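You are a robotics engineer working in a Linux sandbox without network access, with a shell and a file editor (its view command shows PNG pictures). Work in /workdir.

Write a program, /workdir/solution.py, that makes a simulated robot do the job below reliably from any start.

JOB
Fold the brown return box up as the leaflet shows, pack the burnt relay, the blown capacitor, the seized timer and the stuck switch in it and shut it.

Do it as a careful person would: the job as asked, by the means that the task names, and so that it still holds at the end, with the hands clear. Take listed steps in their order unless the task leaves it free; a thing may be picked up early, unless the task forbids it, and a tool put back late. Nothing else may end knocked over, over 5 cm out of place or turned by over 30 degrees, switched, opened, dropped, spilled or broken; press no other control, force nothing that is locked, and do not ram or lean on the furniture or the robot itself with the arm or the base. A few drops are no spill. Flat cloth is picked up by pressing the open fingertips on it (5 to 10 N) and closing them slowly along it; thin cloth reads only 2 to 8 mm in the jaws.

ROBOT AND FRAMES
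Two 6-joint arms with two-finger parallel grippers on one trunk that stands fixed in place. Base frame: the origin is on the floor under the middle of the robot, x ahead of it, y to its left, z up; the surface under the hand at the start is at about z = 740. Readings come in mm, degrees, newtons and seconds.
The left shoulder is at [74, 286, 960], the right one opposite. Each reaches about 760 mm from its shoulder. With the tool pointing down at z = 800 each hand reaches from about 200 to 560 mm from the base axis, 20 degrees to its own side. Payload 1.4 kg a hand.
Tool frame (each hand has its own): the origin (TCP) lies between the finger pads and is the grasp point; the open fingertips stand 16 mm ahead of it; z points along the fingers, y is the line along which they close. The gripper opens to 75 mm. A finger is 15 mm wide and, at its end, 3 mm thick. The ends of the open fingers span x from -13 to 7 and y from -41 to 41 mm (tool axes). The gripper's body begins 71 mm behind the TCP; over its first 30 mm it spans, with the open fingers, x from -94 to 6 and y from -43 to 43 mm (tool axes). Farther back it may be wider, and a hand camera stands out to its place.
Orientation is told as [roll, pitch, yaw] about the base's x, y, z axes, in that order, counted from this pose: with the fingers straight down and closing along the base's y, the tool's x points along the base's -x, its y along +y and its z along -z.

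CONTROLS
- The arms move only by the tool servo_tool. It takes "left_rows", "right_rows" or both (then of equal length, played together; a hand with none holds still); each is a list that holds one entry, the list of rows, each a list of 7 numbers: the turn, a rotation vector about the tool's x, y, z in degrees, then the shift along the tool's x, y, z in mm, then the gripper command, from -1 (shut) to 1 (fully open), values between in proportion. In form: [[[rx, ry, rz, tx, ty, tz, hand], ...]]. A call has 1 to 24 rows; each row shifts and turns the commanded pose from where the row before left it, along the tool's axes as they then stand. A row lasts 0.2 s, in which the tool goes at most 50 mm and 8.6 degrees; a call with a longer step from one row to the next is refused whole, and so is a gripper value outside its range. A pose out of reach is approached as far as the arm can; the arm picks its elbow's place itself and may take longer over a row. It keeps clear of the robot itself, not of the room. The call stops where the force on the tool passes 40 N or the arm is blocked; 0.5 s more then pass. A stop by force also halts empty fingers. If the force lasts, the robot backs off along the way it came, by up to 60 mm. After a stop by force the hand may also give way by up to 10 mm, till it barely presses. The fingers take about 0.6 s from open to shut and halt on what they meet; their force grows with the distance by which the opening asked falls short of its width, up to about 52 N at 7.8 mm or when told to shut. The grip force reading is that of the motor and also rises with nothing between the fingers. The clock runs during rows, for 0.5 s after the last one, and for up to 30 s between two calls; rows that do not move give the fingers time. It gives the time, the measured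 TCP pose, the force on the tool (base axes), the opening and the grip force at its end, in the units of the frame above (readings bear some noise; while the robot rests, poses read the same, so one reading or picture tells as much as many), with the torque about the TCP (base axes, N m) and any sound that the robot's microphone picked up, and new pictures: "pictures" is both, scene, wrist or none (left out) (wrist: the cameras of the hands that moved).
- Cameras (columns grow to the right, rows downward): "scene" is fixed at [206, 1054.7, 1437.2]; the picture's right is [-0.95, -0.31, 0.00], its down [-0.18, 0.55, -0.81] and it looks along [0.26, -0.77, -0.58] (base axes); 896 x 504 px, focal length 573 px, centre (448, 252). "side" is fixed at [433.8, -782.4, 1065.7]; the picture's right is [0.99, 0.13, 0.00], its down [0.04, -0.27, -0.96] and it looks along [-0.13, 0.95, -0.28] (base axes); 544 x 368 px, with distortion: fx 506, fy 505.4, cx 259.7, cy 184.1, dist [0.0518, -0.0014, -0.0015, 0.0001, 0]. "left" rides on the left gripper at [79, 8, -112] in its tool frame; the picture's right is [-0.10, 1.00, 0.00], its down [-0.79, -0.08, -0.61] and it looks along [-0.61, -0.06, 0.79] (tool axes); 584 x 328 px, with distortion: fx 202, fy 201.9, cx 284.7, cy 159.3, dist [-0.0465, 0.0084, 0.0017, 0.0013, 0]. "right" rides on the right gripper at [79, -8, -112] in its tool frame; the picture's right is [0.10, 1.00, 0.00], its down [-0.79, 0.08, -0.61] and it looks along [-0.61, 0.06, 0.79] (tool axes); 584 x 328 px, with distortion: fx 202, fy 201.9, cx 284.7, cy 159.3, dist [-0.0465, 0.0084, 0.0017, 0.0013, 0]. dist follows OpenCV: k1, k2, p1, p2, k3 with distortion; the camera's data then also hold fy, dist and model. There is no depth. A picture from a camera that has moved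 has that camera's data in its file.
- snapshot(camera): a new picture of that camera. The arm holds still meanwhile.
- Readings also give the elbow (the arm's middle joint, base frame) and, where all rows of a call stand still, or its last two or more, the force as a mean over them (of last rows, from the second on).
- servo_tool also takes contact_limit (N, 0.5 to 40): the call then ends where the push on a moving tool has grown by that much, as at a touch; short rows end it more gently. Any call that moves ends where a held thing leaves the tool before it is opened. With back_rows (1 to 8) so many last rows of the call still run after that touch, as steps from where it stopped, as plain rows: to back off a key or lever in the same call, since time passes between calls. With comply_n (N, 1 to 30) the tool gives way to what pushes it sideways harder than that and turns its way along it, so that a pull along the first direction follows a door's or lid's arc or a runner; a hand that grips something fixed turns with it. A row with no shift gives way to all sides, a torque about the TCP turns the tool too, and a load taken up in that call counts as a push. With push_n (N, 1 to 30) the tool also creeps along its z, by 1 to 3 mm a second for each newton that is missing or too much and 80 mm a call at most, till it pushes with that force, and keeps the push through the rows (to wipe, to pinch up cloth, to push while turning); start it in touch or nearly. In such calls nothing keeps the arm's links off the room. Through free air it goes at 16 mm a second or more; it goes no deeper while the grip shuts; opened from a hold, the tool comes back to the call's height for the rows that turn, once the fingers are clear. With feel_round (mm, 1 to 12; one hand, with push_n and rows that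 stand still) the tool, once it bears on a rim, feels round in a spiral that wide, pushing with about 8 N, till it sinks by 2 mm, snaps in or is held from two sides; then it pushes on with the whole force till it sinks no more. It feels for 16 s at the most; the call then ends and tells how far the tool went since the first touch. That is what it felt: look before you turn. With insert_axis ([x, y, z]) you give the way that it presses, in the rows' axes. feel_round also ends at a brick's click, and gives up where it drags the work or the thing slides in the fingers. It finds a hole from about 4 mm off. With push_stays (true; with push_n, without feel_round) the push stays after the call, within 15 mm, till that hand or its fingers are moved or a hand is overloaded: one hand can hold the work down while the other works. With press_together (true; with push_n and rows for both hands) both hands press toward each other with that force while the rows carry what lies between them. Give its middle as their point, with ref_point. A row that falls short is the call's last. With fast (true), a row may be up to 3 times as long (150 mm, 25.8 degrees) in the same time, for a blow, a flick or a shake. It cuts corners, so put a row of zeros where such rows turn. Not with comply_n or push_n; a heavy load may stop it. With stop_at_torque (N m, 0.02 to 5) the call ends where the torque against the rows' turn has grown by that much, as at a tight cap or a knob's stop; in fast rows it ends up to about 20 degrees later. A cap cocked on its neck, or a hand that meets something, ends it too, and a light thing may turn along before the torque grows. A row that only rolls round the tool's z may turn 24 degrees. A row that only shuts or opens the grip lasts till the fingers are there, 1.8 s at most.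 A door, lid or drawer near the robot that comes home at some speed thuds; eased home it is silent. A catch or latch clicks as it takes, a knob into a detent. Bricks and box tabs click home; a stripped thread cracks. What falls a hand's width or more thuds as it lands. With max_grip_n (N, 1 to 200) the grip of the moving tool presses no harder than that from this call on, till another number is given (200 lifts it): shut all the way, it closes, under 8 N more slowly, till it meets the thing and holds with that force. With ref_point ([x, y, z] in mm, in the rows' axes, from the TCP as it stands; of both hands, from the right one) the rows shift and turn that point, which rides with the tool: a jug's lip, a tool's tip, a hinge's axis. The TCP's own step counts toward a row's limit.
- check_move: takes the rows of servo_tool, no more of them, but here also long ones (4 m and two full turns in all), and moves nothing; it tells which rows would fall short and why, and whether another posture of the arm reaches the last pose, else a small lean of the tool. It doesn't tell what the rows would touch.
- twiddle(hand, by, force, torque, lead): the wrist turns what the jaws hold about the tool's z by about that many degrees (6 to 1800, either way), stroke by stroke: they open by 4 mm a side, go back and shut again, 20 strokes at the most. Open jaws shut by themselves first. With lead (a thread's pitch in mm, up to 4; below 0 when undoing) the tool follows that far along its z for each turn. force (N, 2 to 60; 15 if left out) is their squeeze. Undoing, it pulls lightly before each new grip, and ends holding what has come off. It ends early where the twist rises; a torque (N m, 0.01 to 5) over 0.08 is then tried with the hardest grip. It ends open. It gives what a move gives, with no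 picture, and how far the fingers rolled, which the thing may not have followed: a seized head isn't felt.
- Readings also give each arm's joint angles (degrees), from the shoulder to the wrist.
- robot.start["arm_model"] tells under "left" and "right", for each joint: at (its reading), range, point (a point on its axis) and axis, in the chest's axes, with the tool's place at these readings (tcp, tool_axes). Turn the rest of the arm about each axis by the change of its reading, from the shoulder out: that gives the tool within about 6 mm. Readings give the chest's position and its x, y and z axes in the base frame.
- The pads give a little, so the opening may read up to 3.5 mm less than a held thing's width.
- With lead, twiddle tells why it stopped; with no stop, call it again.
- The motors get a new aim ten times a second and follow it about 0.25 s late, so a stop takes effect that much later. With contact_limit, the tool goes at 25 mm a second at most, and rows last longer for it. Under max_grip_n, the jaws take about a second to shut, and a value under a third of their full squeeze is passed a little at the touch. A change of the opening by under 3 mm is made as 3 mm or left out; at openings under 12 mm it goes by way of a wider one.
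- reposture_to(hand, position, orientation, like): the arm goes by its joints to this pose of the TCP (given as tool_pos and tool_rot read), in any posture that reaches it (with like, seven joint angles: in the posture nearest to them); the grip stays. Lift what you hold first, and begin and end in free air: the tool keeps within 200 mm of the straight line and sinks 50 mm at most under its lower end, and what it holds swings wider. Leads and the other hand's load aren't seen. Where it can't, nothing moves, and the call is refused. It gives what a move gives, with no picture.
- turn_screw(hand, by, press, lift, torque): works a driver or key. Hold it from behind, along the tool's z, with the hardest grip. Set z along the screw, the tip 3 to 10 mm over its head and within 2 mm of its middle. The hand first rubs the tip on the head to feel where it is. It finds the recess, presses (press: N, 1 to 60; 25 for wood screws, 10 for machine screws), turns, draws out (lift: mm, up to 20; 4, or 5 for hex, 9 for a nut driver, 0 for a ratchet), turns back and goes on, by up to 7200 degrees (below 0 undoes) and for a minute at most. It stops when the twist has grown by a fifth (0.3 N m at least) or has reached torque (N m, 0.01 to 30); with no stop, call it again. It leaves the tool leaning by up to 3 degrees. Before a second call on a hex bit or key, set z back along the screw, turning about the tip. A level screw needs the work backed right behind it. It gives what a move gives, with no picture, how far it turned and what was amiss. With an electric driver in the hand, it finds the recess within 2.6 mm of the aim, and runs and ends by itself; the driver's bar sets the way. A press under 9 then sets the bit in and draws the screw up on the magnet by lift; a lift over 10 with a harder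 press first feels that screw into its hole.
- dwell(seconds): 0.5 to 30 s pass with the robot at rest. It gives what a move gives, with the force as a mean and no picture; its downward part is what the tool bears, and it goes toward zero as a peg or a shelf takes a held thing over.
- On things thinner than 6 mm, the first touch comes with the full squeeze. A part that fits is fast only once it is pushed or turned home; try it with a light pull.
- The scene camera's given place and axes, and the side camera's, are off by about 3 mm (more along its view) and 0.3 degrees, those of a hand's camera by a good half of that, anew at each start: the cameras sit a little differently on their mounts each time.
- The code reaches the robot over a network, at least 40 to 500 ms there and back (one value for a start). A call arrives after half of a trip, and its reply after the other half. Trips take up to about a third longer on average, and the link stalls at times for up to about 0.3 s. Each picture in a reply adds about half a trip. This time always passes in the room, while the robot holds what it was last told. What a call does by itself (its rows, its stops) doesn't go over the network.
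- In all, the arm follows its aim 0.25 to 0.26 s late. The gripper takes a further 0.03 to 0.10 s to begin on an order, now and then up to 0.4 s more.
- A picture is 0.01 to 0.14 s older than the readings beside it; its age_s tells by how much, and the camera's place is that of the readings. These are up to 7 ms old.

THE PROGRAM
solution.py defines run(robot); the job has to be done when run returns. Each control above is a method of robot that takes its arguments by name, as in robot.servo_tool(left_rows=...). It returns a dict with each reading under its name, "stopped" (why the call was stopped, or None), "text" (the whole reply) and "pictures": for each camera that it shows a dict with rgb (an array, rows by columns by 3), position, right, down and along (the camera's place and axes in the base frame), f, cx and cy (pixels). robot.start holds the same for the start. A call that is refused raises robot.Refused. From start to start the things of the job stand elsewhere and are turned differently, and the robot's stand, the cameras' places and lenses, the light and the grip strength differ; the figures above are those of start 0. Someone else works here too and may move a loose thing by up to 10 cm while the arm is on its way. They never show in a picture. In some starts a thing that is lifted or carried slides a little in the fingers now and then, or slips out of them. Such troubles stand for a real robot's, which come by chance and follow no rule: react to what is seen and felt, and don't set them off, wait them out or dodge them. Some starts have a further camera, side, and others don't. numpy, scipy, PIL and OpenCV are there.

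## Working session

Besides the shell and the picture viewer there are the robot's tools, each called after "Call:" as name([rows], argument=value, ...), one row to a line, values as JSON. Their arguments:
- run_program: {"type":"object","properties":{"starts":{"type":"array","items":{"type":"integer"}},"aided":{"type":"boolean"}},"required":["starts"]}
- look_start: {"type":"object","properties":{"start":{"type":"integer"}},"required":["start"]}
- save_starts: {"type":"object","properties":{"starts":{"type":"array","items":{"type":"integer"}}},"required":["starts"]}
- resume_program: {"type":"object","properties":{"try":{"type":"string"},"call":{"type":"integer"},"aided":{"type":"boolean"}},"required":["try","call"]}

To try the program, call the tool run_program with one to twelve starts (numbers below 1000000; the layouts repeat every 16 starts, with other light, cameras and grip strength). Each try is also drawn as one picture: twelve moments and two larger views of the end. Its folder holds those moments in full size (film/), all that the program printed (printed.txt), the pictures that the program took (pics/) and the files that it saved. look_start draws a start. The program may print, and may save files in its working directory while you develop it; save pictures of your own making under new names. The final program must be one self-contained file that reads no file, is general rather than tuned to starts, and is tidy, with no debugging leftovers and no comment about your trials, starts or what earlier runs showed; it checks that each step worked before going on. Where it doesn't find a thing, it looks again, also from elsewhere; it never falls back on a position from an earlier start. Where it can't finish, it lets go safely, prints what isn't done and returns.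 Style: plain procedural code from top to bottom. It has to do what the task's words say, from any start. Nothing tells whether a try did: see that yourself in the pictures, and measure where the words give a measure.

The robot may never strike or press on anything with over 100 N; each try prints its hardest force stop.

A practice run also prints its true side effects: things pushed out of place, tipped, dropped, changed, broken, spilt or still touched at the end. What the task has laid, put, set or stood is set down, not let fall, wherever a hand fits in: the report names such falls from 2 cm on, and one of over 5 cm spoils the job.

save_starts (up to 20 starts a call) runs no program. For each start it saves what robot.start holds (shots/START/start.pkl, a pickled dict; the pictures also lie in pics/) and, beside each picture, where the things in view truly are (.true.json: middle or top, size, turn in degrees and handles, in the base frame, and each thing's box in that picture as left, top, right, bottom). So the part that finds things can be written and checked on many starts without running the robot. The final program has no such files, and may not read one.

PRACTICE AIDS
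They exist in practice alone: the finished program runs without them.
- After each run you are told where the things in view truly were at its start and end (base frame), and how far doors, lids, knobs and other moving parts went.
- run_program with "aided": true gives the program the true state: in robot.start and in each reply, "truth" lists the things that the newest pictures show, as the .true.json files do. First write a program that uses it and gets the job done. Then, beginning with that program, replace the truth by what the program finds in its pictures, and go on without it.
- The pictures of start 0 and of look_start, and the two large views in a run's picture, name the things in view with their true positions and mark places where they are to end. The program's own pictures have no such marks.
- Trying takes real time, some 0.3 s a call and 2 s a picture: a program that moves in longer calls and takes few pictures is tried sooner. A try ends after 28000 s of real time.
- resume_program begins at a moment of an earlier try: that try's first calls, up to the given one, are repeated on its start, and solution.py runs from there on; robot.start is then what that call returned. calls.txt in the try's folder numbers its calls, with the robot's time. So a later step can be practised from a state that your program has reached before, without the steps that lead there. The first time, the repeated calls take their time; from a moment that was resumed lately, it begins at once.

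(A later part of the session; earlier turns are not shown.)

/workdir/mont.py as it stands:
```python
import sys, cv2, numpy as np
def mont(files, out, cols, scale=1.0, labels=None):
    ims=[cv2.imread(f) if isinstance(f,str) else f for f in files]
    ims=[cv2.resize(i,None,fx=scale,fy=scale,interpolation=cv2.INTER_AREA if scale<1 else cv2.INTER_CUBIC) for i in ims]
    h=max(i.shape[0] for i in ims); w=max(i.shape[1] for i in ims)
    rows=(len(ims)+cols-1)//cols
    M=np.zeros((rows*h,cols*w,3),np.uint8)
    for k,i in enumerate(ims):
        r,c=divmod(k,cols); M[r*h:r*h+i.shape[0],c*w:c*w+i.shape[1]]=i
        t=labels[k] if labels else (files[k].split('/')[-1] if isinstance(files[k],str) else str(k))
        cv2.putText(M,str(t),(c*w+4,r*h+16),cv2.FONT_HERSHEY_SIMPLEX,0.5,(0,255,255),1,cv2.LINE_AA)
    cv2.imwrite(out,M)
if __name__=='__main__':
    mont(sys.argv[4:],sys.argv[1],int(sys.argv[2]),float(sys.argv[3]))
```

```bash
cd /workdir; cat p/e_fold.py
```

```text
# ---------------------------------------------------------------- ways of handling the card

def crease(middle, out, up=UP):
    """A crease by a point of it, the way out along its flat panel, and the way in which that folds."""
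    return SimpleNamespace(middle=middle, out=out, up=up, axis=np.cross(out, up), swing=np.eye(3))


def ray(K, a):
    return K.out * cos(a) + K.up * sin(a)


def arc(K, a, r):
    return K.middle + r * ray(K, a)


def polar(K, point):
    x, y = np.array([K.out, K.up]) @ (point - K.middle)
    return wrap(heading((x, y)) - 90) + 90, np.hypot(x, y)


def poise(hand, u, v, toward, work, lean=26, above=60):
    """Brings a hand over a point that it is to hold down, and the other to its place, axes and opening for work."""
    place = at(u, v, 3)
    R = across(hand, place, toward, lean, toward)
    R = swing_to_reach(hand, toward, [(place + 90 * UP, R), (place + 30 * toward, R)]) @ R
    go_both(**{hand: (place + above * UP, R, 0), OTHER[hand]: work})
    look(hand)
    return at(u, v, 3), R


def take_wall(hand, u, v, R, newtons):
    """Grips a side wall. Gives the tool axes that it is held with."""
    before = S.heading
    go(hand, at(u, v, 28) - 50 * R[:, 2], R, 40)
    look(hand)
    place, R = at(u, v, 28), turn(UP, S.heading - before) @ R
    ahead = lag(hand)
    move(hand, [to(place + ahead - 35 * R[:, 2], R), to(place + ahead)], step=15)
    settle(hand, place)
    if not 0.8 < grip(hand, newtons) < 5 or tip(hand)[2] > place[2] + 10:
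        raise Trouble('the %s hand missed the side wall' % hand)
    return R


def walls_up():
    return [side for side in HANDS[::-1] if fold(side + ' side') > 70]


def slide(station):
    """Draws the box over the table by a side wall."""
    for hand, side, v in product(HANDS[::-1], walls_up(), (0, -35, 35)):
        point, R = np.array([91.5 * SIGN[side], v]), across(hand, at(91.5 * SIGN[side], v), S.U)
        path = sliding_path(point, R, station)
        if all(reaches(hand, place + z * UP, Q) for place, Q in path for z in (0, 60)):
            break
    else:
        raise Trouble('the box is out of reach')
    rest(OTHER[hand])
    path = sliding_path(point, take_wall(hand, *point, R, 30), station)
    ahead = lag(hand) * UP
    move(hand, [to(place + ahead, Q) for place, Q in path[1:]], step=16, swing=5)
    settle(hand, path[-1][0])
    held = opening(hand) > 0.8
    release(hand, 30, 55 * UP)
    believe(np.r_[station[:2], S.fit[2:FOLDS], station[2], S.fit[FOLDS + 1:]])
    if not held:
        raise Trouble('the box slipped from the %s hand' % hand)
    look(hand, 14, 5)


def sliding_path(point, R, station):
    """Places and axes for a hand that holds a point (u, v) of the box while that goes to a station."""
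    change = station - box_pose()
    change[2] = wrap(change[2])
    return [(np.array([*placed(box_pose() + k * change, point), S.origin[2] + 28]), turn(UP, k * change[2]) @ R)
            for k in np.linspace(0, 1, 7)]


def bring(station):
    """Gets the box to a station unless it is there."""
    for _ in range(3):
        if misplaced(box_pose(), station) < 1.5:
            return
        slide(station) if walls_up() else push_blank()
    raise Trouble('the box would not go into place')


def finger(hand, K, a):
    """Tool axes for pushing a panel over with the shut fingers when it stands at an angle."""
    return K.swing @ across(hand, K.middle, K.out, np.interp(a, [25, 70], [48, 30]))


def sweeping_start(hand, K, length, pitch=0):
    """Sets the swing that a hand needs all through folding a panel. Gives the place, axes and opening to start at."""
    K.swing = turn((0, -1, 0), pitch)
    poses = [(arc(K, a, length + r), finger(hand, K, a)) for a, r in ((8, 25), (45, 70), (100, 0), (160, 25))]
    K.swing = swing_to_reach(hand, K.out, poses) @ K.swing
    return arc(K, 0, length + 28) + 65 * UP, finger(hand, K, 0), 0


def get_under(hand, K, length, angle):
    """Feels for the table beside a panel, then puts the shut fingertips under its edge."""
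    R, spot = finger(hand, K, 0), arc(K, 0, length + 22) + lag(hand) * [1, 1, 0]
    move(hand, [to(spot + 15 * UP), pressing(hand, spot, R, -4 * UP)], step=14)
    K.middle[2] = tip(hand)[2]
    move(hand, [pressing(hand, arc(K, max(angle - 20, 0), length - 10), R, -K.out - 0.5 * UP)], step=12)


def sweep(hand, K, length, peak, press=0):
    """Pushes a panel round its crease to an angle, presses it flat if told to, and lets it come back."""
    extra = 0
    for _ in range(12):
        a, r = polar(K, tip(hand))
        if a > peak - 6 or r > length + 8:
            break
        goal, r = a + min(36, 0.7 * (peak - a) + 3), np.clip(r, length - 18, length - 8)
        move(hand, [pressing(hand, arc(K, b, r), finger(hand, K, b), (200 / r + extra) * ray(K, b + 90) - 2.5 * ray(K, b))
                    for b in (a + (goal - a) / 2, goal)], step=20)
        extra += 1.5 * (polar(K, tip(hand))[0] < a + 0.4 * (goal - a))
    a, r = polar(K, tip(hand))
    R = finger(hand, K, a)
    if press and a > peak - 15:
        a = 165
        move(hand, [pressing(hand, arc(K, a, min(r, length - 10)), R, -press * UP)], step=12)
    back = 0.42 * a
    move(hand, [to(arc(K, b, length - 10), R) for b in np.linspace(a, back, 5)]
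         + [to(arc(K, back, length + 25)), to(arc(K, back, length + 25) + 40 * UP)], step=20)


def rock(end):
    """Gives the front wall (end -1) or the back wall (1) its first bend by rocking the tray over that crease."""
    for hand, s in product(HANDS[::-1], (-1, 1)):
        R = turn(S.U, 24 * end) @ across(hand, at(91.5 * s, 35 * end), S.U)
        if all(reaches(hand, *rocked(91.5 * s, end, R, a)) for a in (-8, 0, 58)):
            break
    else:
        raise Trouble('the box is out of reach')
    rest(OTHER[hand])
    R = take_wall(hand, 91.5 * s, 35 * end, R, 50)
    move(hand, [pressing(hand, *rocked(91.5 * s, end, R, a), -9 * min(1, a / 14) * UP) for a in (14, 28, 42, 55)], step=20)
    move(hand, [to(*rocked(91.5 * s, end, R, a)) for a in (36, 18, 0)], step=20)
    release(hand, 30, -55 * R[:, 2])


def rocked(u, end, R, a):
    T, pivot = turn(S.U, -a * end), at(0, 81.6 * end)
    return pivot + T @ (at(u, 35 * end, 28) - pivot), T @ R


# ---------------------------------------------------------------- the sides and their ears

def tilt_by_edge(hand, K, R):
    """Lifts the flat blank by its edge, which clings to a finger's pad."""
    look(hand)
    K.middle = at(-91.5 * SIGN[hand], 0)
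    ref = pad(R, K.out, 70)
    spot = arc(K, 0, 246) + lag(hand) * [1, 1, 0]
    move(hand, [to(spot + 15 * UP), pressing(hand, spot, R, -4 * UP, ref)], ref, step=14)
    K.middle[2] = tip(hand, ref)[2]
    move(hand, [pressing(hand, arc(K, 0, 232), R, -n * K.out - 4 * UP, ref) for n in (3, 6)], ref, step=10)
    r = polar(K, tip(hand, ref))[1]
    for angles in ((0, 3, 6, 10), (16, 24, 32, 40, 48), (37, 26, 14)):
        path = []
        for a in angles:
            Q = turn(K.axis, 0.8 * a) @ R
            Q = swing_to_reach(hand, Q[:, 1], [(arc(K, a, r - 40), Q)], ref) @ Q
            path.append(pressing(hand, arc(K, a, r), Q, ray(K, a + 90) - 6 * ray(K, a), ref))
        move(hand, path, ref, step=16)
        if polar(K, tip(hand, ref))[1] < r - 15:
            break
    move(hand, [to(arc(K, 12, r + 22), R), to(arc(K, 12, r + 22) + 50 * UP)], ref)


def tilt_by_wall(hand, K, R):
    """Lifts the blank by the side wall that stands."""
    R = take_wall(hand, 91.5 * SIGN[hand], 0, R, 30)
    K.middle = at(-91.5 * SIGN[hand], 0)
    start, r = polar(K, tip(hand))
    move(hand, [to(arc(K, start + a, r), turn(K.axis, 0.5 * a) @ R) for a in (10, 20, 31, 42, 52, 38, 24, 10)], step=18)
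    release(hand, 30, 50 * UP)


def bend_side(side):
    """Gives a side wall its first bend: one hand holds it down, the other tilts the rest of the blank up."""
    s, hand = SIGN[side], OTHER[side]
    K = crease(at(91.5 * s, 0), -s * S.U)
    R = across(hand, at(-120 * s, 0), K.out, 0 if walls_up() else 16)
    work = at(-120 * s, 0, 60), R, 70
    if walls_up():
        T = turn(K.axis, 26)
        R = T.T @ swing_to_reach(hand, T @ K.out, [(arc(K, 62, 190), T @ R)]) @ T @ R
        work = at(-91.5 * s, 0, 28) - 50 * R[:, 2], R, 40
    pin(side, *poise(side, 116 * s, 20, K.out, work, 35, 45), 20, 3 * K.out)
    (tilt_by_wall if walls_up() else tilt_by_edge)(hand, K, R)
    unpin(side)
    expect(side + ' side', 18)
    look(side, 14, 4, [(side + ' side', 0, 36)])


def raise_side(side):
    s, holder, name = SIGN[side], OTHER[side], side + ' side'
    bring(FLAT_STATION)
    if fold(name) < 10:
        bend_side(side)
    if fold(name) < 10:
        raise Trouble('the %s did not bend' % name)
    K = crease(at(91.5 * s, 0, 1.5), s * S.U)
    pin(holder, *poise(holder, -40 * s, 0, K.out, sweeping_start(side, K, 49)), 22, 2 * K.out)
    look(side)
    K.middle = at(91.5 * s, 0, 1.5)
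    get_under(side, K, 49, fold(name))
    sweep(side, K, 49, 135, 20)
    expect(name, 90)
    for end in ('front', 'back'):
        expect('%s %s ear' % (side, end), -35)
    look(side, unsure=[(name, 10, 106), (side + ' front ear', -60, 10), (side + ' back ear', -60, 10)])
    unpin(holder)
    if fold(name) < 82:
        raise Trouble('the %s does not stand' % name)


def ear_crease(side, end):
    s = SIGN[side]
    K = crease(at(91.5 * s, 78.3 * end, 28), end * S.V, -s * S.U)
    K.swing = swing_to_reach(side, S.U, [(arc(K, a, 42) + 52 * UP, ear_axes(K, a)) for a in (-30, 0, 50)])
    return K


def ear_axes(K, a):
    return turn(K.axis, a) @ K.swing @ upright(S.heading)


def swing_ear(hand, K, start):
    """Grips an ear and turns it inward."""
    R, ahead = ear_axes(K, max(start, -30)), lag(hand)
    move(hand, [to(arc(K, start, 38) + ahead + 35 * UP, R, 50), to(arc(K, start, 38) + ahead)], step=15)
    if 0.8 < grip(hand, 25) < 5:
        move(hand, [pressing(hand, arc(K, a, 38), ear_axes(K, a), 1.5 * ray(K, a + 90))
                    for a in np.linspace(max(start, -30), 68, 8)[1:]], step=12)
    release(hand, 30, 45 * UP)


def pinch_ear(hand, K, start, lead):
    """Pushes an ear on round with one finger, and pinches it flat against its side wall."""
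    R = ear_axes(K, 0)
    ref = pad(R, K.up, 60)
    path = [pressing(hand, arc(K, a, 38) + lead * max(sin(a), 0) * K.out - 3 * UP, R, (a > start) * 1.2 * ray(K, a + 90), ref)
            for a in np.linspace(start, 130, 7)]
    move(hand, [to(path[0][0] + 45 * UP, R, 60)], ref, step=30)
    move(hand, path, ref, step=14)
    flat = K.middle - 31 * K.out + 2 * K.up - 3 * UP
    move(hand, [to(flat + lag(hand) * [0.5, 0.5, 0], R, 0, 5), to(None, rows=2)], max_grip_n=30)
    away = flat + 8 * K.up + (42 + lead) * K.out
    move(hand, [to(flat + 8 * K.up + 6 * K.out, R, 50, 3), to(away), to(away + 50 * UP)], step=18)


def fold_ear(side, end):
    s, holder, name = SIGN[side], OTHER[side], side + (' back ear' if end > 0 else ' front ear')
    bring(FLAT_STATION)
    K = ear_crease(side, end)
    work = arc(K, fold(name), 38) + 48 * UP, ear_axes(K, np.clip(fold(name), -30, 0)), 50
    pin(holder, *poise(holder, -42 * s, -25 * end, s * S.U, work))
    look(side, unsure=[(name, -60, 100)])
    if fold(name) < 10:
        swing_ear(side, ear_crease(side, end), fold(name))
        expect(name, 30)
        look(side, unsure=[(name, -60, 100)])
    if fold(name) >= 5:
        pinch_ear(side, ear_crease(side, end), fold(name) - 35, 8 if end > 0 else 22)
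        expect(name, 88)
        look(side, unsure=[(name, -60, 100)])
    unpin(holder)
    if fold(name) < 80:
        raise Trouble('the %s does not stay in' % name)


# ---------------------------------------------------------------- the front wall

def straddling(K, v, z, gap, lean, push, down, rows=0):
    """A waypoint with the right hand's outer fingertip at v and z from the front crease, pushing in and down."""
    place = K.middle - v * K.out + (z - 1.5) * UP + gap / 2 * (UP * sin(lean) - K.out * cos(lean))
    return pressing('right', place, across('right', K.middle, K.out, lean), -push * K.out - down * UP, TIP, gap, rows)


def roll_front():
    """Stands the front wall up and rolls the inner wall down over the ears, between the fingers."""
    K = crease(at(0, -81.7, 1.5), -S.V)
    R = across('right', K.middle, K.out, 50)
    pin('left', *poise('left', 0, 25, K.out, (arc(K, 0, 130) + 70 * UP, R, 0), 30, 70), 20, 3 * K.out)
    look('right', unsure=[('front wall', 0, 60)])
    if fold('front wall') < 6:
        raise Trouble('the front wall did not bend')
    K = crease(at(0, -81.7, 1.5), -S.V)
    get_under('right', K, 102, min(fold('front wall'), 30) + 8)
    move('right', [pressing('right', arc(K, a, np.interp(a, [45, 70], [93, 86])), R, 1.8 * ray(K, a + 90) - (a < 50) * 1.5 * ray(K, a))
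                   for a in range(20, 71, 10)], step=14)
    move('right', [straddling(K, *pose) for pose in (
        (-60, 40, 56, 50, 1.5, 0, 4), (-36, 44, 56, 50, 2, 0), (-18, 42, 56, 50, 3, 1), (-3, 36, 56, 50, 4, 2),
        (-3, 36, 50, 25, 4, 4), (-3, 35, 44, 0, 3, 5))], step=10)
    for z, down in ((24, 7), (12, 5), (12, 9), (12, 14)):
        if tip('right')[2] > K.middle[2] + 15:
            move('right', [straddling(K, -3, z, 44, 0, 1.5, down)], step=6, max_grip_n=200)
    for gap in (37, 31, 26, 21, 16, 10):
        move('right', [straddling(K, -3, 12, gap, 0, 1, 0, 2)])
    for name, angle in (('front wall', 52), ('wall top', 56), ('inner wall', 32)):
        expect(name, angle)
    if not 6.5 < grip('right', 25) < 12:
        raise Trouble('the inner wall did not roll in')
    for name in ('front wall', 'wall top', 'inner wall', 'left front ear', 'right front ear'):
        expect(name, 90)
    wall = tip('right') * [1, 1, 0] + (K.middle[2] + 22) * UP
    release('right', 22, wall - tip('right'))
    unpin('left')
    return wall


def seat_tabs(wall):
    """Holds the doubled wall lightly and pushes it down till both tabs have clicked, then presses its top square."""
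    R = across('right', wall, S.V)
    for u, push in ((0, 30), (0, 35), (40, 33), (-40, 33)):
        if S.clicks < 2:
            move('right', [to(wall + u * S.U + lag('right'), R)], step=15)
            grip('right', 8)
            ahead = lag('right') * [1, 1, 0]
            move('right', [pressing('right', tip('right') + ahead - 0.25 * push * UP, R, -push * UP)], step=5)
            move('right', [to(tip('right') + ahead, R), to(None, gap=22)], step=15)
    if S.clicks < 2:
        raise Trouble('the tabs did not click into their slots')
    top, R = wall + 2 * S.V + 30 * UP, across('right', wall, S.U)
    move('right', [to(wall + 50 * UP), to(top + 18 * UP, R, 40)])
    settle('right', top + 12 * UP)
    ahead = lag('right') * [1, 1, 0]
    move('right', [to(top + ahead), pressing('right', top + ahead, R, -34 * UP)], step=5)
    move('right', [to(top + ahead, R), to(top + 45 * UP)], step=20)


def fold_front():
    bring(MAIN_STATION)
    if fold('front wall') < 10:
        rock(-1)
        expect('front wall', 22)
    S.clicks = 0
    seat_tabs(roll_front())
    look('right', 14, 4)


# ---------------------------------------------------------------- the lid

def bend_back():
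    """Bends the back wall a little, so that the lid floats over the table."""
    bring(MAIN_STATION)
    rock(1)
    expect('back wall', 16)
    expect('lid', 2)
    look('right', 14, 4, [('back wall', 0, 36)])
    if fold('back wall') < 6:
        raise Trouble('the back wall did not bend')


def fold_on_lid(hand, name, u, v, out, length, peak, press, pitch):
    """Gets under a panel of the floating lid, holds the lid down with the other hand and folds the panel."""
    holder = OTHER[hand]
    K = crease(at(u, v, 1.5), out)
    held = poise(holder, 0, 200, out, sweeping_start(hand, K, length, pitch), above=85)
    look(hand)
    K.middle = at(u, v, 1.5)
    get_under(hand, K, length, 0)
    pin(holder, *held)
    if fold(name) < 15:
        move(hand, [pressing(hand, arc(K, 0, length - 5), finger(hand, K, 0), -3 * out - UP)], step=12)
        K.middle += np.clip(polar(K, tip(hand))[1] - length + 5, -10, 10) * out
    sweep(hand, K, length, peak, press)
    unpin(holder)
    expect(name, 97 if press else 50)
    look(hand, 14, 4, [('back wall', 0, 36), (name, 0, 112)])


def fold_wing(side):
    bring(WING_STATION)
    fold_on_lid(side, side + ' wing', 86.7 * SIGN[side], 220, SIGN[side] * S.U, 42, 135, 11, 18)
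    if fold(side + ' wing') < 89:
        raise Trouble('the %s wing does not stand' % side)


def fold_flap():
    """Folds the flap only so far that it stays springy and will hold the lid shut."""
    bring(MAIN_STATION)
    fold_on_lid('left', 'flap', 0, 283.7, S.V, 40, 96, 0, 0)
    if fold('flap') < 32:
        raise Trouble('the flap did not fold')


def behind_lid(wall, lid, r, off):
    """The point off the lid's outer face, r from its crease, with the back wall and the lid at these angles."""
    return on_panel('lid', 0, 130.4 + r, -off, {'back wall': wall, 'lid': lid})


def raise_back():
    bring(MAIN_STATION)
    R = across('left', at(0, 200), S.V, 50)
    pin('right', *poise('right', 0, -35, S.V, (at(0, 350, 90), R, 0), 30, 75))
    look('left', unsure=[('back wall', 0, 56)])
    wall, lid = fold('back wall'), fold('lid')
    under = behind_lid(wall, lid, 125, 18)
    under[2] = max(under[2], TABLE + 3)
    move('left', [to(under + 70 * S.V), to(under)], step=20)
    move('left', [to(behind_lid(wall + (90 - wall) * k, lid, 120, 12 - 9 * k)) for k in (0.2, 0.4, 0.6, 0.8, 1)]
         + [to(behind_lid(90, *point)) for point in ((lid, 120, 25), (0, 25, 25), (0, 20, 3), (0, 20, -18))], step=20)
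    move('left', [to(at(0, 150, 80)), to(at(0, 280, 90))])
    unpin('right')
    expect('back wall', 44)
    expect('lid', 12)
    look('right', 14, 4, [('back wall', 10, 70), ('lid', 0, 36)])
    if fold('back wall') < 28:
        raise Trouble('the back wall did not come up')


# ---------------------------------------------------------------- packing and shutting

SLOTS = ((38, 32), (-38, 32), (38, -27), (-38, -27))


def in_tray(place):
    return np.all(np.abs(in_box(place)[:2]) < (90, 80))


def parts_in_box():
    """Where in the box the right hand's camera sees parts."""
    go('right', at(-10, -15, 95), upright(0, 5), 75)
    view = look('right')
    return [in_box(part.place) for part in parts_near(righted(view, S.fit[3:6]), S.origin, 100, PART_TOP + 3)
            if in_tray(part.place)]


def pack_part(part):
    slot = max(SLOTS, key=lambda slot: min(apart(np.array([*slot, 0]), S.packed), 50))
    goal = at(*slot, 3)
    taken = take_part(part, [(goal, S.heading - 90, 25)], S.spots)
    if taken and taken[1] is goal:
        hand, _, R = taken
        go(hand, at(*slot, S.level + 65), R, None, GRASP, S.level + 65)
        look(hand)
        if put_down(hand, at(*slot, 3), R, 0):
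            S.packed.append(np.array([*slot, 0]))
    elif taken and put_down(*taken, 75):
        S.spots.append(taken[1])
    else:
        S.spots.append(part.place)


def pack():
    bring(MAIN_STATION)
    rest('left')
    S.room_at = lambda place: off_blank(place, box_pose()) > 40
    S.spots, S.parked, S.surveys = S.spots + S.parked, [], 0
    for _ in range(20):
        if S.spots and len(S.packed) < len(PARTS):
            seen = [part for part in inspect(S.spots.pop()) if not in_tray(part.place)]
            if seen:
                S.spots = [spot for spot in S.spots if apart(spot, [seen[0].place]) > 30]
                pack_part(seen[0])
            continue
        S.packed = parts_in_box()
        if len(S.packed) >= len(PARTS):
            return
        S.spots = [spot for spot in survey() if not in_tray(spot)]
    raise Trouble('only %d of the parts are in the box' % len(S.packed))


def by_hinge(ahead, above):
    return at(0, 81.5 - ahead, 50.4 + above)


def move_both(left, right, left_ref, right_ref, step):
    play({'left': spread('left', left, left_ref, step, 8), 'right': spread('right', right, right_ref, step, 8)})


def shut_lid():
    """The left hand's open jaws bring the back wall up and the lid down; the right hand tucks the flap in."""
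    bring(MAIN_STATION)
    L, R = across('left', at(0, 80), S.V, 38), across('right', at(0, -80), -S.V, 60)
    low, high = pad(L, S.V, 75), pad(R, S.V, 34)
    go_both((at(0, 270, 70), L, 75), (at(0, -140, 75), R, 0))
    look('right', unsure=[('back wall', 20, 90), ('lid', 0, 80)])
    stop = at(0, -87, 28) + lag('right')
    look('left')
    back = at(0, 83, 30)
    move_both([to(back + 125 * S.V)], [to(stop - 25 * S.V), to(stop)], low, TIP, 15)
    move_both([pressing('left', back + v * S.V, L, -2.5 * S.V - down * UP, low, rows=3) for v, down in ((90, 0), (55, 0), (25, 1), (0, 2))],
              [pressing('right', stop, R, 2 * S.V, rows=6)], low, TIP, 14)
    back = tip('left', low)
    move_both([pressing('left', back, L, -S.V - 2.2 * UP, low)], [to(stop, R, rows=2), to(stop - 60 * S.V + 30 * UP),
                                                                  to(stop - 50 * S.V + 95 * UP, R, 34)], low, TIP, 25)
    expect('back wall', 90)
    expect('lid', 66)
    look('right', unsure=[('lid', 46, 82), ('flap', 26, 100)])
    back, ahead = tip('left', low), lag('right', high)
    move('right', [to(on_panel('flap', 0, 283.7 + 25, lift) + ahead) for lift in (-22, -2)], high, step=12)
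    tuck = ((160.7, 30.5, 1, 2), (153.7, 22, 4.5, 1), (146, 20, 7, 1), (146, 20, 9, 1))
    move_both([pressing('left', back, L, -(1 + push) * S.V - 2 * UP, low, rows=4) for _, _, push, _ in tuck],
              [pressing('right', by_hinge(x, z), R, push * S.V - down * UP, high, rows=4) for x, z, push, down in tuck],
              low, high, 12)
    L = across('left', at(0, 80), S.V, 25)
    move_both([pressing('left', back, L, -8 * S.V - 4 * UP, low, rows=5)],
              [pressing('right', by_hinge(146, 5), R, 7 * S.V - 2 * UP, high, rows=5)], low, high, 12)
    move_both([pressing('left', back, L, -2 * S.V - 6 * UP, low, rows=4)],
              [to(by_hinge(160, 10), R, rows=4), to(by_hinge(200, 25)), to(by_hinge(190, 70))], low, high, 15)
    R = across('right', at(0, -55), S.V, 25, S.V)
    go('right', at(0, -55, 95), R, 0, clear=0)
    pin('right', at(0, -55, 53), R, 15)
    move('left', [to(back + 5 * S.V, L), to(back + 40 * S.V + 60 * UP)], low, step=15)
    move('right', [to(tip('right'), R), to(at(0, -55, 70))], step=8)
    unpin('right')
    S.reply = S.robot.dwell(seconds=2)
    expect('lid', 90)
    expect('flap', 88)
    look('right', 14, 4, [('lid', 30, 94), ('back wall', 50, 92)])
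    if fold('lid') + fold('back wall') < 174:
        expect('flap', 55)
        raise Trouble('the lid does not stay shut')


# ---------------------------------------------------------------- the job

STEPS = [('clear the table', clear_table),
         ('raise the left side', raise_side, 'left'), ('raise the right side', raise_side, 'right'),
         ('fold in the right front ear', fold_ear, 'right', -1), ('fold in the right back ear', fold_ear, 'right', 1),
         ('fold in the left front ear', fold_ear, 'left', -1), ('fold in the left back ear', fold_ear, 'left', 1),
         ('fold the front wall', fold_front), ('bend the back wall', bend_back),
         ('fold the right wing', fold_wing, 'right'), ('fold the left wing', fold_wing, 'left'),
         ('fold the flap', fold_flap), ('raise the back wall', raise_back),
         ('pack the parts', pack), ('shut the lid', shut_lid)]
ATTEMPTS = 4


def begin(robot):
    S.robot, S.reply = robot, robot.start
    S.command = {hand: read_pose(hand) for hand in HANDS}
    S.gap = {hand: opening(hand) for hand in HANDS}
    S.twist, S.pinned, S.carrying = dict.fromkeys(HANDS, 0), {}, None
    S.camera, S.compared, S.offset = 'scene', set(), {camera: np.zeros(3) for camera in ('scene', *HANDS)}
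    S.creased = np.zeros(len(PANELS), bool)
    S.spots, S.parked, S.packed, S.surveys, S.clicks = [], [], [], 0, 0
    believe(np.r_[430, 130, TABLE, np.zeros(3 + len(PANELS))])


def let_go():
    """Sets down what is carried, and draws both hands back from the box."""
    if S.carrying:
        S.spots.append(S.carrying[1])
        put_down(*S.carrying, 85)
    for hand in sorted(HANDS, key=lambda hand: hand in S.pinned):
        if hand in S.pinned:
            unpin(hand)
        elif tip(hand)[2] < TABLE + 70:
            S.command[hand] = read_pose(hand)
            release(hand, np.clip(opening(hand) + 12, 25, 75), -70 * read_pose(hand)[1][:, 2])


def carry_out(what, step, *arguments):
    """Does a step, and starts it anew after trouble. Tells whether it got done."""
    for attempt in range(ATTEMPTS):
        try:
            if attempt:
                let_go()
                find_again()
            step(*arguments)
            return True
        except (Trouble, S.robot.Refused) as trouble:
            print('Trouble when trying to %s: %s.' % (what, trouble))
    return False


def run(robot):
    begin(robot)
    todo = list(STEPS)
    while todo and carry_out(*todo[0]):
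        todo.pop(0)
    try:
        let_go()
        for hand in HANDS:
            rest(hand)
    except (Trouble, robot.Refused) as trouble:
        print('The hands could not be drawn back: %s.' % trouble)
    print('Not done: %s.' % ', '.join(step[0] for step in todo) if todo else 'The box is folded, packed and shut.')
```

```bash
cd /workdir; cat lg; ./lg 050_start104 76 140 210 | head -120; cat t11.py; cat vt.py
```

```text
#!/bin/bash
# lg try from to : compact log
awk -v a=$2 -v b=$3 '/^[0-9]+ /{n=$1} n>=a && n<=b' runs/$1/log.txt | sed -E 's/^([0-9]+) [0-9]+\/[0-9]+ /\1 /; s/ cpu [0-9.]+//; s/^ +/  /; s/  +TRUE/ TRUE/; s/^([0-9]+) +/\1 /; s/\(the readings are from.*//; s/[a-z_]+>([a-z_]+) /\1 /' | cut -c1-${4:-190}
76 push_blank scene TRUE  box(384,-7,742,2 t0)
  LOCATE scene True  box(375,-27,740,0) err(-0,-0,0) off(0,0,0)
===== 1 raise the left side after call 76
77 go_both r18 L(-116,22,49) e(-0,2,1) F(0,-0,1) o0 R(119,2,63) e(-1,2,3) F(-0,0,0) o70 
78 look left TRUE  box(384,-7,742,2 t0)
  FIT  box(386,-9,743,2) err(-1,5,4) off(11,17,2) good 0.98 of 90 
79 pin r11 L(-119,18,0) e(29,23,52) F(-3,-1,20) o0 
80 look right TRUE  box(384,-7,742,2 t0)
  FIT  box(384,-4,743,2) err(1,-1,3) off(3,21,4) good 0.89 of 93 
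81 tilt_by_edge r5 R(123,-12,7) e(-1,1,5) F(-0,0,0) o70 
82 tilt_by_edge r6 R(103,-9,7) e(24,-6,-2) F(5,-0,3) o71 
83 tilt_by_edge r4 R(98,-9,39) e(34,-10,-12) F(5,-2,-2) o71 
84 tilt_by_edge r10 R(-6,-3,138) e(2,-1,-1) F(-5,3,-0) o70 
85 tilt_by_edge r9 R(120,-9,105) e(1,-1,-4) F(-1,2,-0) o70 
86 unpin r8 L(-113,22,99) e(-2,-2,-4) F(0,0,-1) o0 
87 look left TRUE  box(384,-8,742,2 t0)
  FIT  box(389,-7,744,3) err(-1,5,3) off(10,18,3) good 0.90 of 113 [14, 4, [('left side', 0, 36)]]
##### Trouble when trying to raise the left side: the left side did not bend.
88 go r18 L(-434,-148,186) e(2,3,0) F(-1,1,1) o0 
89 go r15 R(401,-196,184) e(-1,1,-2) F(-1,0,-1) o49 
90 find_again scene TRUE  box(384,-8,742,2 t0)
  LOCATE scene True LS=-2 box(376,-28,740,1) err(-0,-0,0) off(0,0,0)
91 go_both r18 L(-116,21,51) e(-0,1,3) F(1,1,0) o0 R(122,2,63) e(2,2,3) F(0,-0,0) o70 
92 look left TRUE  box(384,-8,742,2 t0)
  FIT LS=-2 box(386,-9,745,2) err(-1,5,4) off(10,19,4) good 0.95 of 92 
93 pin r11 L(-117,15,-2) e(30,20,50) F(-1,-1,19) o0 
94 look right TRUE  box(384,-8,741,2 t0)
  FIT  box(384,-4,743,2) err(1,-1,4) off(6,23,3) good 0.88 of 97 
95 tilt_by_edge r5 R(122,-9,6) e(-0,1,5) F(0,1,4) o70 
96 tilt_by_edge r5 R(104,-6,7) e(25,-4,-1) F(4,-1,3) o71 
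97 tilt_by_edge r4 R(100,-6,38) e(35,-9,-12) F(6,-3,-1) o71 
98 tilt_by_edge r10 R(37,-11,148) e(45,-10,8) F(2,1,4) o71 
99 tilt_by_edge r9 R(60,4,61) e(-0,1,-1) F(-2,2,-1) o70 
100 tilt_by_edge r5 R(122,-8,105) e(2,-2,-4) F(0,1,-1) o70 
101 unpin r8 L(-111,21,102) e(-0,-2,-3) F(0,0,-1) o0 
102 look left TRUE LS=10 box(384,-9,742,2 t0)
  FIT LS=9 box(388,-8,744,2) err(-1,5,4) off(10,18,4) good 0.92 of 111 [14, 4, [('left side', 0, 36)]]
##### Trouble when trying to raise the left side: the left side did not bend.
103 go r18 L(-434,-152,185) e(1,5,-1) F(-1,2,1) o0 
104 go r15 R(403,-189,184) e(-1,1,-2) F(-1,0,0) o52 
##### Not done: raise the left side, raise the right side, fold in the right front ear, fold in the right back ear, fold in the left front ear, fold in the left back ear, fold the front wall, bend the back wall
##### 0:1/144s 1:76/50s FAILED  real 639
from vt import *
M=load_mod(ALL); S=M.S
def sharp(view,place,far=110):
    grid=M.table_grid(place[0]-far,place[0]+far,place[1]-far,place[1]+far,1,12)
    light=M.sample(view,view.light,grid)
    fine,coarse=(np.hypot(*np.gradient(cv2.GaussianBlur(light,(0,0),s))) for s in (1.2,4))
    free=cv2.erode(M.sample(view,view.free,grid),np.ones((13,13)))>0.99
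    return M.sample(view,view.rgb,grid)[...,::-1],(fine-1.2*coarse)*free
ims=[]
for d,n,c in (('050_start111',44,(610,-200)),('050_start111',34,(600,10)),('049_start101',41,(600,-290)),('049_start101',16,(320,-150)),('049_start104',19,(400,-130)),('050_start101',145,(350,-60))):
    v,T=shot(M,d,n); a,e=sharp(v,c)
    ims+= [a,cv2.applyColorMap(np.clip(e*4000,0,255).astype(np.uint8),cv2.COLORMAP_JET)]
mont(ims,'v/a.png',6,1,['']*12)
import numpy as np, cv2, pickle, time
from mont import mont
def load_mod(files=('a_arm','b_see')):
    import types
    M=types.ModuleType('M'); exec(compile(''.join(open(f'/workdir/p/{f}.py').read() for f in files),'M','exec'),M.__dict__); return M
def draw(M,view,fit,scale=2,txt=''):
    im=cv2.resize(cv2.cvtColor(view.rgb,cv2.COLOR_RGB2BGR),None,fx=scale,fy=scale,interpolation=cv2.INTER_CUBIC)
    m=cv2.resize(view.free,None,fx=scale,fy=scale)<0.5; im[m,1]=np.minimum(255,im[m,1].astype(int)+25)
    e=M.visible_edges(view,fit)
    if len(e.rim):
        s=M.edge_strength(view,e,1).max(1)
        for p,r,k in zip(M.project(view,e.points),e.rim,s):
            c=((0,255,0) if r else (255,255,0)) if k>0.3 else ((0,0,255) if r else (255,0,255))
            cv2.circle(im,tuple(np.round((p+0.5)*scale-0.5).astype(int)),1,c,-1)
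    cv2.putText(im,txt,(4,im.shape[0]-8),cv2.FONT_HERSHEY_SIMPLEX,0.45,(255,255,255),1,cv2.LINE_AA)
    return im
np.set_printoptions(precision=1,suppress=True,linewidth=200)
def shot(M,d,n):
    cam,r,st=pickle.load(open(f'/workdir/runs/{d}/shot{int(n):03d}.pkl','rb'))
    vars(M.S).update({'camera':'scene','compared':set(),'offset':{c:np.zeros(3) for c in ('scene','left','right')},**st}); M.S.reply=r
    return M.make_view(cam,r['pictures'][cam]),{t['name']:t for t in r.get('truth') or []}
ALL=('a_arm','b_see','c_look','d_parts','e_fold')
```

```bash
cd /workdir; cat mock2.py; cat sv.py; ls runs | tail -20; ls src; wc src/*
```

```text
import sys, os, json, pickle, types, time, numpy as np
from scipy.spatial.transform import Rotation as Rot
d='/tmp/mock/'+sys.argv[1]; os.makedirs(d,exist_ok=True); os.chdir(d); open('log.txt','w')
M=types.ModuleType('M'); exec(compile(open('/tmp/sol.py').read(),'/tmp/sol.py','exec'),M.__dict__); S=M.S
L=int(sys.argv[1]); soft=len(sys.argv)>2 and sys.argv[2]=='soft'
if not soft: M.STIFFNESS=M.STIFFNESS*1000
st=pickle.load(open(f'/workdir/shots/{L}/start.pkl','rb'))
things={}
import glob
for f in glob.glob(f'/workdir/shots/{L}/pics/*.true.json'):
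    for t in json.load(open(f))['things']: things[t['name']]=t
box=things['brown return box']; BOX=np.array([*box['centre'][:2],box['yaw']+90.])
parts={n:[np.array([*things[n]['centre'][:2],740.]),things[n]['yaw']] for n in M.PARTS if n in things}
for a in sys.argv[3:]:
    k,x,y,w=a.split(','); parts[list(parts)[int(k)]]=[np.array([float(x),float(y),740.]),float(w)]
class Refused(Exception): pass
class Mock:
    Refused=Refused
    def __init__(s):
        s._n=0; s.t=0; S.reply=st; s.q={h:M.joints(h) for h in M.HANDS}; s.P={h:M.read_pose(h) for h in M.HANDS}; s.g={h:75 for h in M.HANDS}; s.start=st; s.held=None; s.pics=0; s.w={}
    def reply(s,text='time_s'):
        r={'time_s':round(s.t,1),'stopped':None,'text':text,'pictures':{}}
        for h in M.HANDS:
            p,R=s.P[h]; r[h+'_tool_pos']=p; r[h+'_tool_rot']=Rot.from_matrix(R@M.DOWN.T).as_euler('xyz',degrees=True); r[h+'_force']=[0,0,0]; r[h+'_opening']=max(s.g[h],s.w.get(h,0))
            r[h+'_joint angles']=np.insert(s.q[h],2,0)
        return r
    def dwell(s,seconds): s.t+=seconds; return s.reply()
    def snapshot(s,camera): s._n+=1; s.t+=0.5; s.pics+=1; return s.reply()
    def servo_tool(s,**a):
        import traceback; names=[f.name for f in traceback.extract_stack()]; s._n+=1
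        for h in M.HANDS:
            bad=[]
            for row in a.get(h+'_rows',[[]])[0]:
                assert np.linalg.norm(row[:3])<8.6 and np.linalg.norm(row[3:6])<50, (row,names)
                p,R=s.P[h]; s.P[h]=(p+R@np.array(row[3:6]),R@Rot.from_rotvec(np.radians(row[:3])).as_matrix()); s.g[h]=(row[6]+1)*37.5
                q,e=M.converge(h,*s.P[h],s.q[h]); s.q[h]=q
                x,_,z=(s.P[h][0]+M.BULK@s.P[h][1].T).T
                if e>1 or q[2]<33 or np.any((x<138)&(z<915)): bad.append((round(e),q.round(),s.P[h][0].round()))
                if s.held and s.held[0]==h: parts[s.held[1]]=[(s.P[h][0]+s.P[h][1]@M.GRASP)*[1,1,0]+[0,0,740],M.heading(s.P[h][1][:,1])+s.held[2]]
            if bad: print('   MOCK',s._n,names[-7:-2],h,len(bad),max(bad,key=lambda b:b[0]))
            if h+'_rows' in a:
                if 'grip' in names:
                    s.w[h]=30 if 'take_part' in names else 9 if 'fold_front' in names and 'rock' not in names and 'slide' not in names else 2.2
                    if 'take_part' in names:
                        n=min(parts,key=lambda n:np.linalg.norm(parts[n][0]-s.P[h][0])); s.held=(h,n,parts[n][1]-M.heading(s.P[h][1][:,1]))
                if 'draw_into_reach' in names and 'go' not in names and 'rest' not in names:
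                    n=sys._getframe(4).f_locals['part'].name; parts[n][0]=(s.P[h][0]+s.P[h][1]@M.TIP)*[1,1,0]+[0,0,740]; print('drawn',n,parts[n][0])
                if 'release' in names: s.w[h]=0; s.held=None
        s.t+=0.8+0.2*len(a.get('left_rows',a.get('right_rows'))[0]); return s.reply('click, click' if 'seat_tabs' in names else 'time_s')
R=Mock()
def take_view(c): S.robot.snapshot(camera=c); return None
M.take_view=take_view; M.make_view=lambda *a:None; M.upright_view=lambda v:v; M.righted=lambda v,e:v
def look(c,*a,**k): take_view(c)
M.look=look
first=[1]
def locate(view,*a):
    f=S.fit.copy()
    if first: f[[0,1,6]]=BOX; first.pop()
    M.believe(f); return True
M.locate=locate
M.spot_parts=lambda v,e:[p[0].copy() for p in parts.values()]
M.parts_near=lambda v,place,far=130,h=0:sorted([types.SimpleNamespace(name=n,place=p[0].copy(),yaw=p[1]) for n,p in parts.items() if np.abs(p[0]-place)[:2].max()<far],key=lambda p:np.linalg.norm(p.place-place))
print('layout',L,BOX,len(parts))
M.run(R); print('time',R.t,'calls',R._n,'pics',R.pics, 'pushes',open('log.txt').read().count('PUSH'))
"""sv.py try n n n ... : montage of saved shots with the fit that followed"""
import sys,glob
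from vt import *
M=load_mod(('a_arm','b_see','c_look','d_parts','e_fold')); S=M.S
ims=[]
for n in sys.argv[2:]:
    d=sys.argv[1]
    if ':' in n: d,n=n.split(':')
    cam,r,st=pickle.load(open(f'runs/{d}/shot{int(n):03d}.pkl','rb'))
    im=cv2.cvtColor(r['pictures'][cam]['rgb'],cv2.COLOR_RGB2BGR); im=cv2.resize(im,(584,328))
    cv2.putText(im,f'{d[-8:]} {n} {cam}',(4,320),cv2.FONT_HERSHEY_SIMPLEX,0.5,(255,255,255),1,cv2.LINE_AA); ims.append(im)
while len(ims)%2: ims.append(ims[0]*0)
cv2.imwrite('v/sv.png',np.vstack([np.hstack(ims[i:i+2]) for i in range(0,len(ims),2)]))
041_start24
041_start40
041_start56
041_start8
042_start8
043_start8
044_start8
045_start8
046_start8
047_start101
047_start104
047_start111
047_start97
048_start104
049_start101
049_start104
049_start111
050_start101
050_start104
050_start111
dev.py
e1.py
e10.py
e2.py
e3.py
e4.py
e5.py
e6.py
e7.py
e8.py
e9.py
fold.py
  156   659  8750 src/dev.py
   39   112  2588 src/e1.py
    8    20   409 src/e10.py
   23    44  1604 src/e2.py
   19    42  1303 src/e3.py
   15    38   980 src/e4.py
   11    28   826 src/e5.py
   15    58   979 src/e6.py
   14    62   910 src/e7.py
   11    31   573 src/e8.py
    7    20   356 src/e9.py
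  343  1211 25616 src/fold.py
  661  2325 44894 total
```

```bash
cd /workdir; ./lg 050_start111 78 160 210 | head -100; ./lg 050_start101 140 230 200 | head -100
```

```text
78 push_blank scene TRUE  box(387,-1,742,4 t0)
  LOCATE scene True  box(387,-16,740,4) err(0,0,0) off(0,0,0)
===== 1 raise the left side after call 78
79 go_both r17 L(-118,21,45) e(-2,1,-3) F(-1,-0,2) o0 R(123,0,63) e(3,0,3) F(1,1,2) o70 
80 look left TRUE  box(387,-1,742,4 t0)
  FIT  box(387,-3,742,4) err(1,-4,-5) off(5,13,2) good 0.98 of 100 
81 pin r11 L(-118,19,-5) e(29,24,45) F(-2,1,20) o0 
82 look right TRUE  box(387,-1,741,4 t0)
  FIT  box(388,3,738,4) err(1,-0,-0) off(7,19,-1) good 0.82 of 97 
83 tilt_by_edge r5 R(122,-2,11) e(0,3,10) F(1,-3,4) o70 
84 tilt_by_edge r5 R(105,-2,13) e(26,-2,0) F(7,-2,3) o71 
85 tilt_by_edge r4 R(100,-2,44) e(35,-6,-11) F(6,1,-1) o71 
86 tilt_by_edge r10 R(-7,-0,143) e(-1,-0,-1) F(-3,3,1) o70 
87 tilt_by_edge r9 R(121,-4,110) e(-0,-2,-4) F(1,-3,-0) o70 
88 unpin r8 L(-110,17,97) e(-0,-1,-9) F(1,1,-1) o0 
89 look left TRUE LS=8 box(388,-3,742,4 t0)
  FIT LS=7 box(384,-7,741,5) err(1,-4,-5) off(4,11,1) good 0.92 of 104 [14, 4, [('left side', 0, 36)]]
##### Trouble when trying to raise the left side: the left side did not bend.
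90 go r18 L(-438,-129,188) e(1,5,-2) F(1,-0,1) o0 
91 go r16 R(396,-202,190) e(-3,0,0) F(-1,-1,-1) o52 
92 find_again scene TRUE LS=8 box(388,-3,742,4 t0)
  LOCATE scene True LS=5 box(388,-18,740,4) err(-0,0,-0) off(0,0,0)
93 go_both r18 L(-120,21,46) e(-4,1,-2) F(-0,1,-0) o0 R(120,4,61) e(-0,4,1) F(0,-2,0) o70 
94 look left TRUE LS=8 box(388,-3,742,4 t0)
  FIT LS=5 box(385,-7,741,5) err(1,-4,-5) off(1,11,1) good 0.97 of 99 
95 pin r11 L(-114,17,-4) e(32,22,46) F(-1,-1,20) o0 
96 look right TRUE LS=3 box(388,-3,746,4 t3)
  FIT LS=4 box(392,4,744,5) err(-1,-0,0) off(7,21,1) good 0.79 of 96 
97 tilt_by_edge r5 R(123,-8,6) e(-1,1,5) F(0,3,1) o70 
98 tilt_by_edge r6 R(104,-5,7) e(26,-4,0) F(6,-1,1) o71 
99 tilt_by_edge r4 R(99,-5,41) e(34,-9,-9) F(8,-3,2) o71 
100 tilt_by_edge r10 R(32,-3,149) e(39,-3,10) F(3,2,3) o71 
101 tilt_by_edge r9 R(94,-6,58) e(33,-10,-3) F(5,2,1) o71 
102 tilt_by_edge r5 R(123,-5,105) e(2,-3,-3) F(0,0,-1) o70 
103 unpin r8 L(-105,9,94) e(0,-4,-7) F(-0,0,-2) o0 
104 look left TRUE LS=16 box(388,-3,741,5 t0)
  FIT LS=14 box(384,-6,740,5) err(0,-5,-5) off(0,11,0) good 0.95 of 100 [14, 4, [('left side', 0, 36)]]
105 go_both r4 L(-169,3,62) e(-1,3,-5) F(1,0,0) o0 R(41,0,66) e(1,0,3) F(-0,3,-0) o52 
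106 look right TRUE LS=16 box(388,-3,741,5 t0)
  FIT LS=14 box(393,3,742,5) err(0,0,-1) off(8,20,2) good 0.91 of 57 
107 pin r13 R(43,-1,-1) e(-35,30,59) F(2,1,19) o0 
108 look left TRUE LS=16 box(388,-1,741,5 t0)
  FIT LS=13 box(387,0,740,5) err(1,-5,-5) off(1,14,-0) good 0.91 of 91 
109 get_under r7 L(-167,-4,-4) e(2,1,7) F(-2,1,4) o0 
110 get_under r4 L(-132,1,-3) e(-3,1,0) F(-2,-1,2) o0 
111 sweep r3 L(-117,0,20) e(-12,-1,-18) F(-3,1,-3) o0 
112 sweep r3 L(-100,0,25) e(-24,-3,-16) F(-6,-1,1) o0 
113 sweep r2 L(-94,-2,13) e(-25,-2,-11) F(-6,-1,2) o0 
114 sweep r2 L(-92,-3,8) e(-27,-2,-11) F(-5,0,2) o0 
115 sweep r2 L(-91,-4,4) e(-28,-1,-11) F(-7,-2,1) o0 
116 sweep r2 L(-90,-4,1) e(-30,-1,-12) F(-8,-2,3) o0 
117 sweep r2 L(-90,-5,-1) e(-27,-0,-8) F(-8,0,4) o0 
118 sweep r2 L(-90,-5,-1) e(-25,0,-6) F(-8,0,6) o0 
119 sweep r2 L(-89,-5,-1) e(-26,1,-3) F(-9,1,7) o0 
120 sweep r2 L(-89,-5,-1) e(-27,2,-1) F(-10,1,8) o0 
121 sweep r8 L(-95,-5,-5) e(42,24,50) F(-1,-2,24) o0 
122 sweep r14 L(-120,-2,98) e(-3,-2,-7) F(0,-0,-1) o0 
123 look left TRUE LS=46 box(388,-1,741,5 t0)
  FIT LS=77 LFe=-8 box(383,29,742,5) err(-3,-3,-6) off(1,14,1) good 0.85 of 135 [8, 1.5, [('left side', 10, 106), ('left front ear', -60, 10), ('left back ear', -60, 10)]]
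124 unpin r8 R(67,4,100) e(0,-4,-4) F(0,-0,-1) o0 
##### Trouble when trying to raise the left side: the left side does not stand.
125 go r18 L(-405,-131,186) e(-1,4,-2) F(-0,1,-1) o0 
126 go r21 R(434,-204,189) e(1,1,1) F(1,3,-1) o0 
##### Not done: raise the left side, raise the right side, fold in the right front ear, fold in the right back ear, fold in the left front ear, fold in the left back ear, fold the front wall, bend the back wall
##### 0:1/188s 1:78/96s FAILED  real 936
140 push_blank r5 R(146,-112,84) e(2,-2,-5) F(-0,1,-0) o0 
141 push_blank scene TRUE  box(363,22,742,5 t0)
  LOCATE scene True  box(365,31,740,6) err(0,0,-0) off(0,0,0)
##### Trouble when trying to clear the table: the blank would not go into place.
142 go r13 R(439,-192,187) e(2,-0,-1) F(-1,-0,1) o0 
143 find_again scene TRUE  box(363,22,742,5 t0)
  LOCATE scene True  box(365,31,740,6) err(-0,-0,0) off(0,0,0)
  LOCATE scene True  box(415,280,740,144) err(-0,-0,-0) off(0,0,0)
  SPOTS (355,72) (310,2) (336,-145) (535,-118) (212,-353) (543,-340) (698,-339) | TRUE rel(537,-138,750,-152,0) cap(626,-263,750,-4,0) tim(535,-264,751,176,0) swi(590,-335,750,-178,0)
144 go r20 R(-288,-79,95) e(-2,-0,1) F(-2,1,0) o75 
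145 inspect right TRUE  box(363,22,742,5 t0)
  PARTS | TRUE rel(537,-138,750,-152,0) cap(626,-263,750,-4,0) tim(535,-264,751,176,0) swi(590,-335,750,-178,0)
146 go r6 R(-388,-187,95) e(1,-0,-0) F(3,-2,-0) o75 
147 inspect right TRUE  box(363,22,742,5 t0)
  PARTS | TRUE rel(537,-138,750,-152,0) cap(626,-263,750,-4,0) tim(535,-264,751,176,0) swi(590,-335,750,-178,0)
148 go r12 R(-202,-76,97) e(1,-2,2) F(-2,-1,-0) o75 
149 inspect right TRUE  box(363,22,742,5 t0)
  PARTS | TRUE rel(537,-138,750,-152,0) cap(626,-263,750,-4,0) tim(535,-264,751,176,0) swi(590,-335,750,-178,0)
150 go r12 R(-250,-335,92) e(-0,-3,-2) F(5,-3,-0) o75 
151 inspect right TRUE  box(363,22,742,5 t0)
  PARTS rel(555,-125,-150,7) tim(556,-256,179,11) | TRUE rel(537,-138,750,-152,0) cap(626,-263,750,-4,0) tim(535,-264,751,176,0) swi(590,-335,750,-178,0)
152 clear_table scene TRUE  box(363,22,742,5 t0)
  LOCATE scene False  box(415,280,740,144) err(-0,-0,-0) off(0,0,0)
153 go r20 R(-681,-251,189) e(1,1,-1) F(1,-3,0) o57 
154 find_again scene TRUE  box(363,22,742,5 t0)
  LOCATE scene False  box(415,280,740,144) err(-0,-0,-0) off(0,0,0)
155 go r10 L(-171,15,211) e(1,-1,1) F(-1,1,-0) o75 
156 find_again left TRUE  box(363,22,742,5 t0)
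  LOCATE left False  box(417,267,740,144) err(-0,-0,-0) off(2,-12,0)
157 go r10 R(-400,-152,208) e(6,-0,-2) F(-1,-0,-1) o75 
158 find_again right TRUE  box(363,22,742,5 t0)
  LOCATE right True  box(507,69,746,196) err(3,6,-4) off(-1,3,1)
  PUSH [-128.   200.     1.     0.    50.4   20.4  -24.   130. ] -> [484.6  90.8 172.5]
159 go r9 L(420,181,181) e(1,0,-3) F(1,-1,1) o0 
160 go r7 R(-158,200,63) e(-0,0,-0) F(-0,-2,0) o42 
161 look right TRUE  box(363,22,742,5 t0)
162 look scene TRUE  box(363,22,742,5 t0)
  LOCATE scene True  box(489,41,740,182) err(0,0,-0) off(0,0,0)
  FIT  box(488,43,741,182) err(0,0,-0) off(-1,3,1) good 0.16 of 113 
163 push_blank r8 R(-156,199,-1) e(2,-1,12) F(-1,0,12) o0 
164 push_blank r16 R(-6,252,2) e(-19,2,8) F(-3,1,5) o0 
165 push_blank r5 R(-17,253,88) e(-1,4,-4) F(2,-0,-1) o0 
166 push_blank scene TRUE  box(368,121,742,-15 t0)
  LOCATE scene False  box(473,67,740,158) err(0,0,-0) off(0,0,0)
167 go r20 R(-548,59,191) e(0,1,1) F(0,-0,-1) o0 
168 find_again scene TRUE  box(368,121,742,-15 t0)
  LOCATE scene False  box(473,67,740,158) err(0,0,-0) off(0,0,0)
169 go r10 L(12,195,210) e(-1,3,-0) F(0,1,-0) o75 
170 find_again left TRUE  box(368,121,742,-15 t0)
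  LOCATE left False  box(476,54,740,158) err(0,0,-0) off(2,-12,0)
171 go r10 R(-250,82,208) e(5,-5,-2) F(-2,1,-1) o75 
172 find_again right TRUE  box(368,121,742,-15 t0)
  LOCATE right False  box(472,70,741,158) err(0,0,-0) off(-1,3,1)
##### Trouble when trying to clear the table: the box is not to be seen.
173 go r9 L(229,367,190) e(-0,-2,1) F(1,-1,0) o0 
174 go r9 R(-547,58,188) e(3,1,-1) F(-1,-1,1) o51 
##### Not done: clear the table, raise the left side, raise the right side, fold in the right front ear, fold in the right back ear, fold in the left front ear, fold in the left back ear, fold the fro
##### 0:1/426s FAILED  real 1272
```

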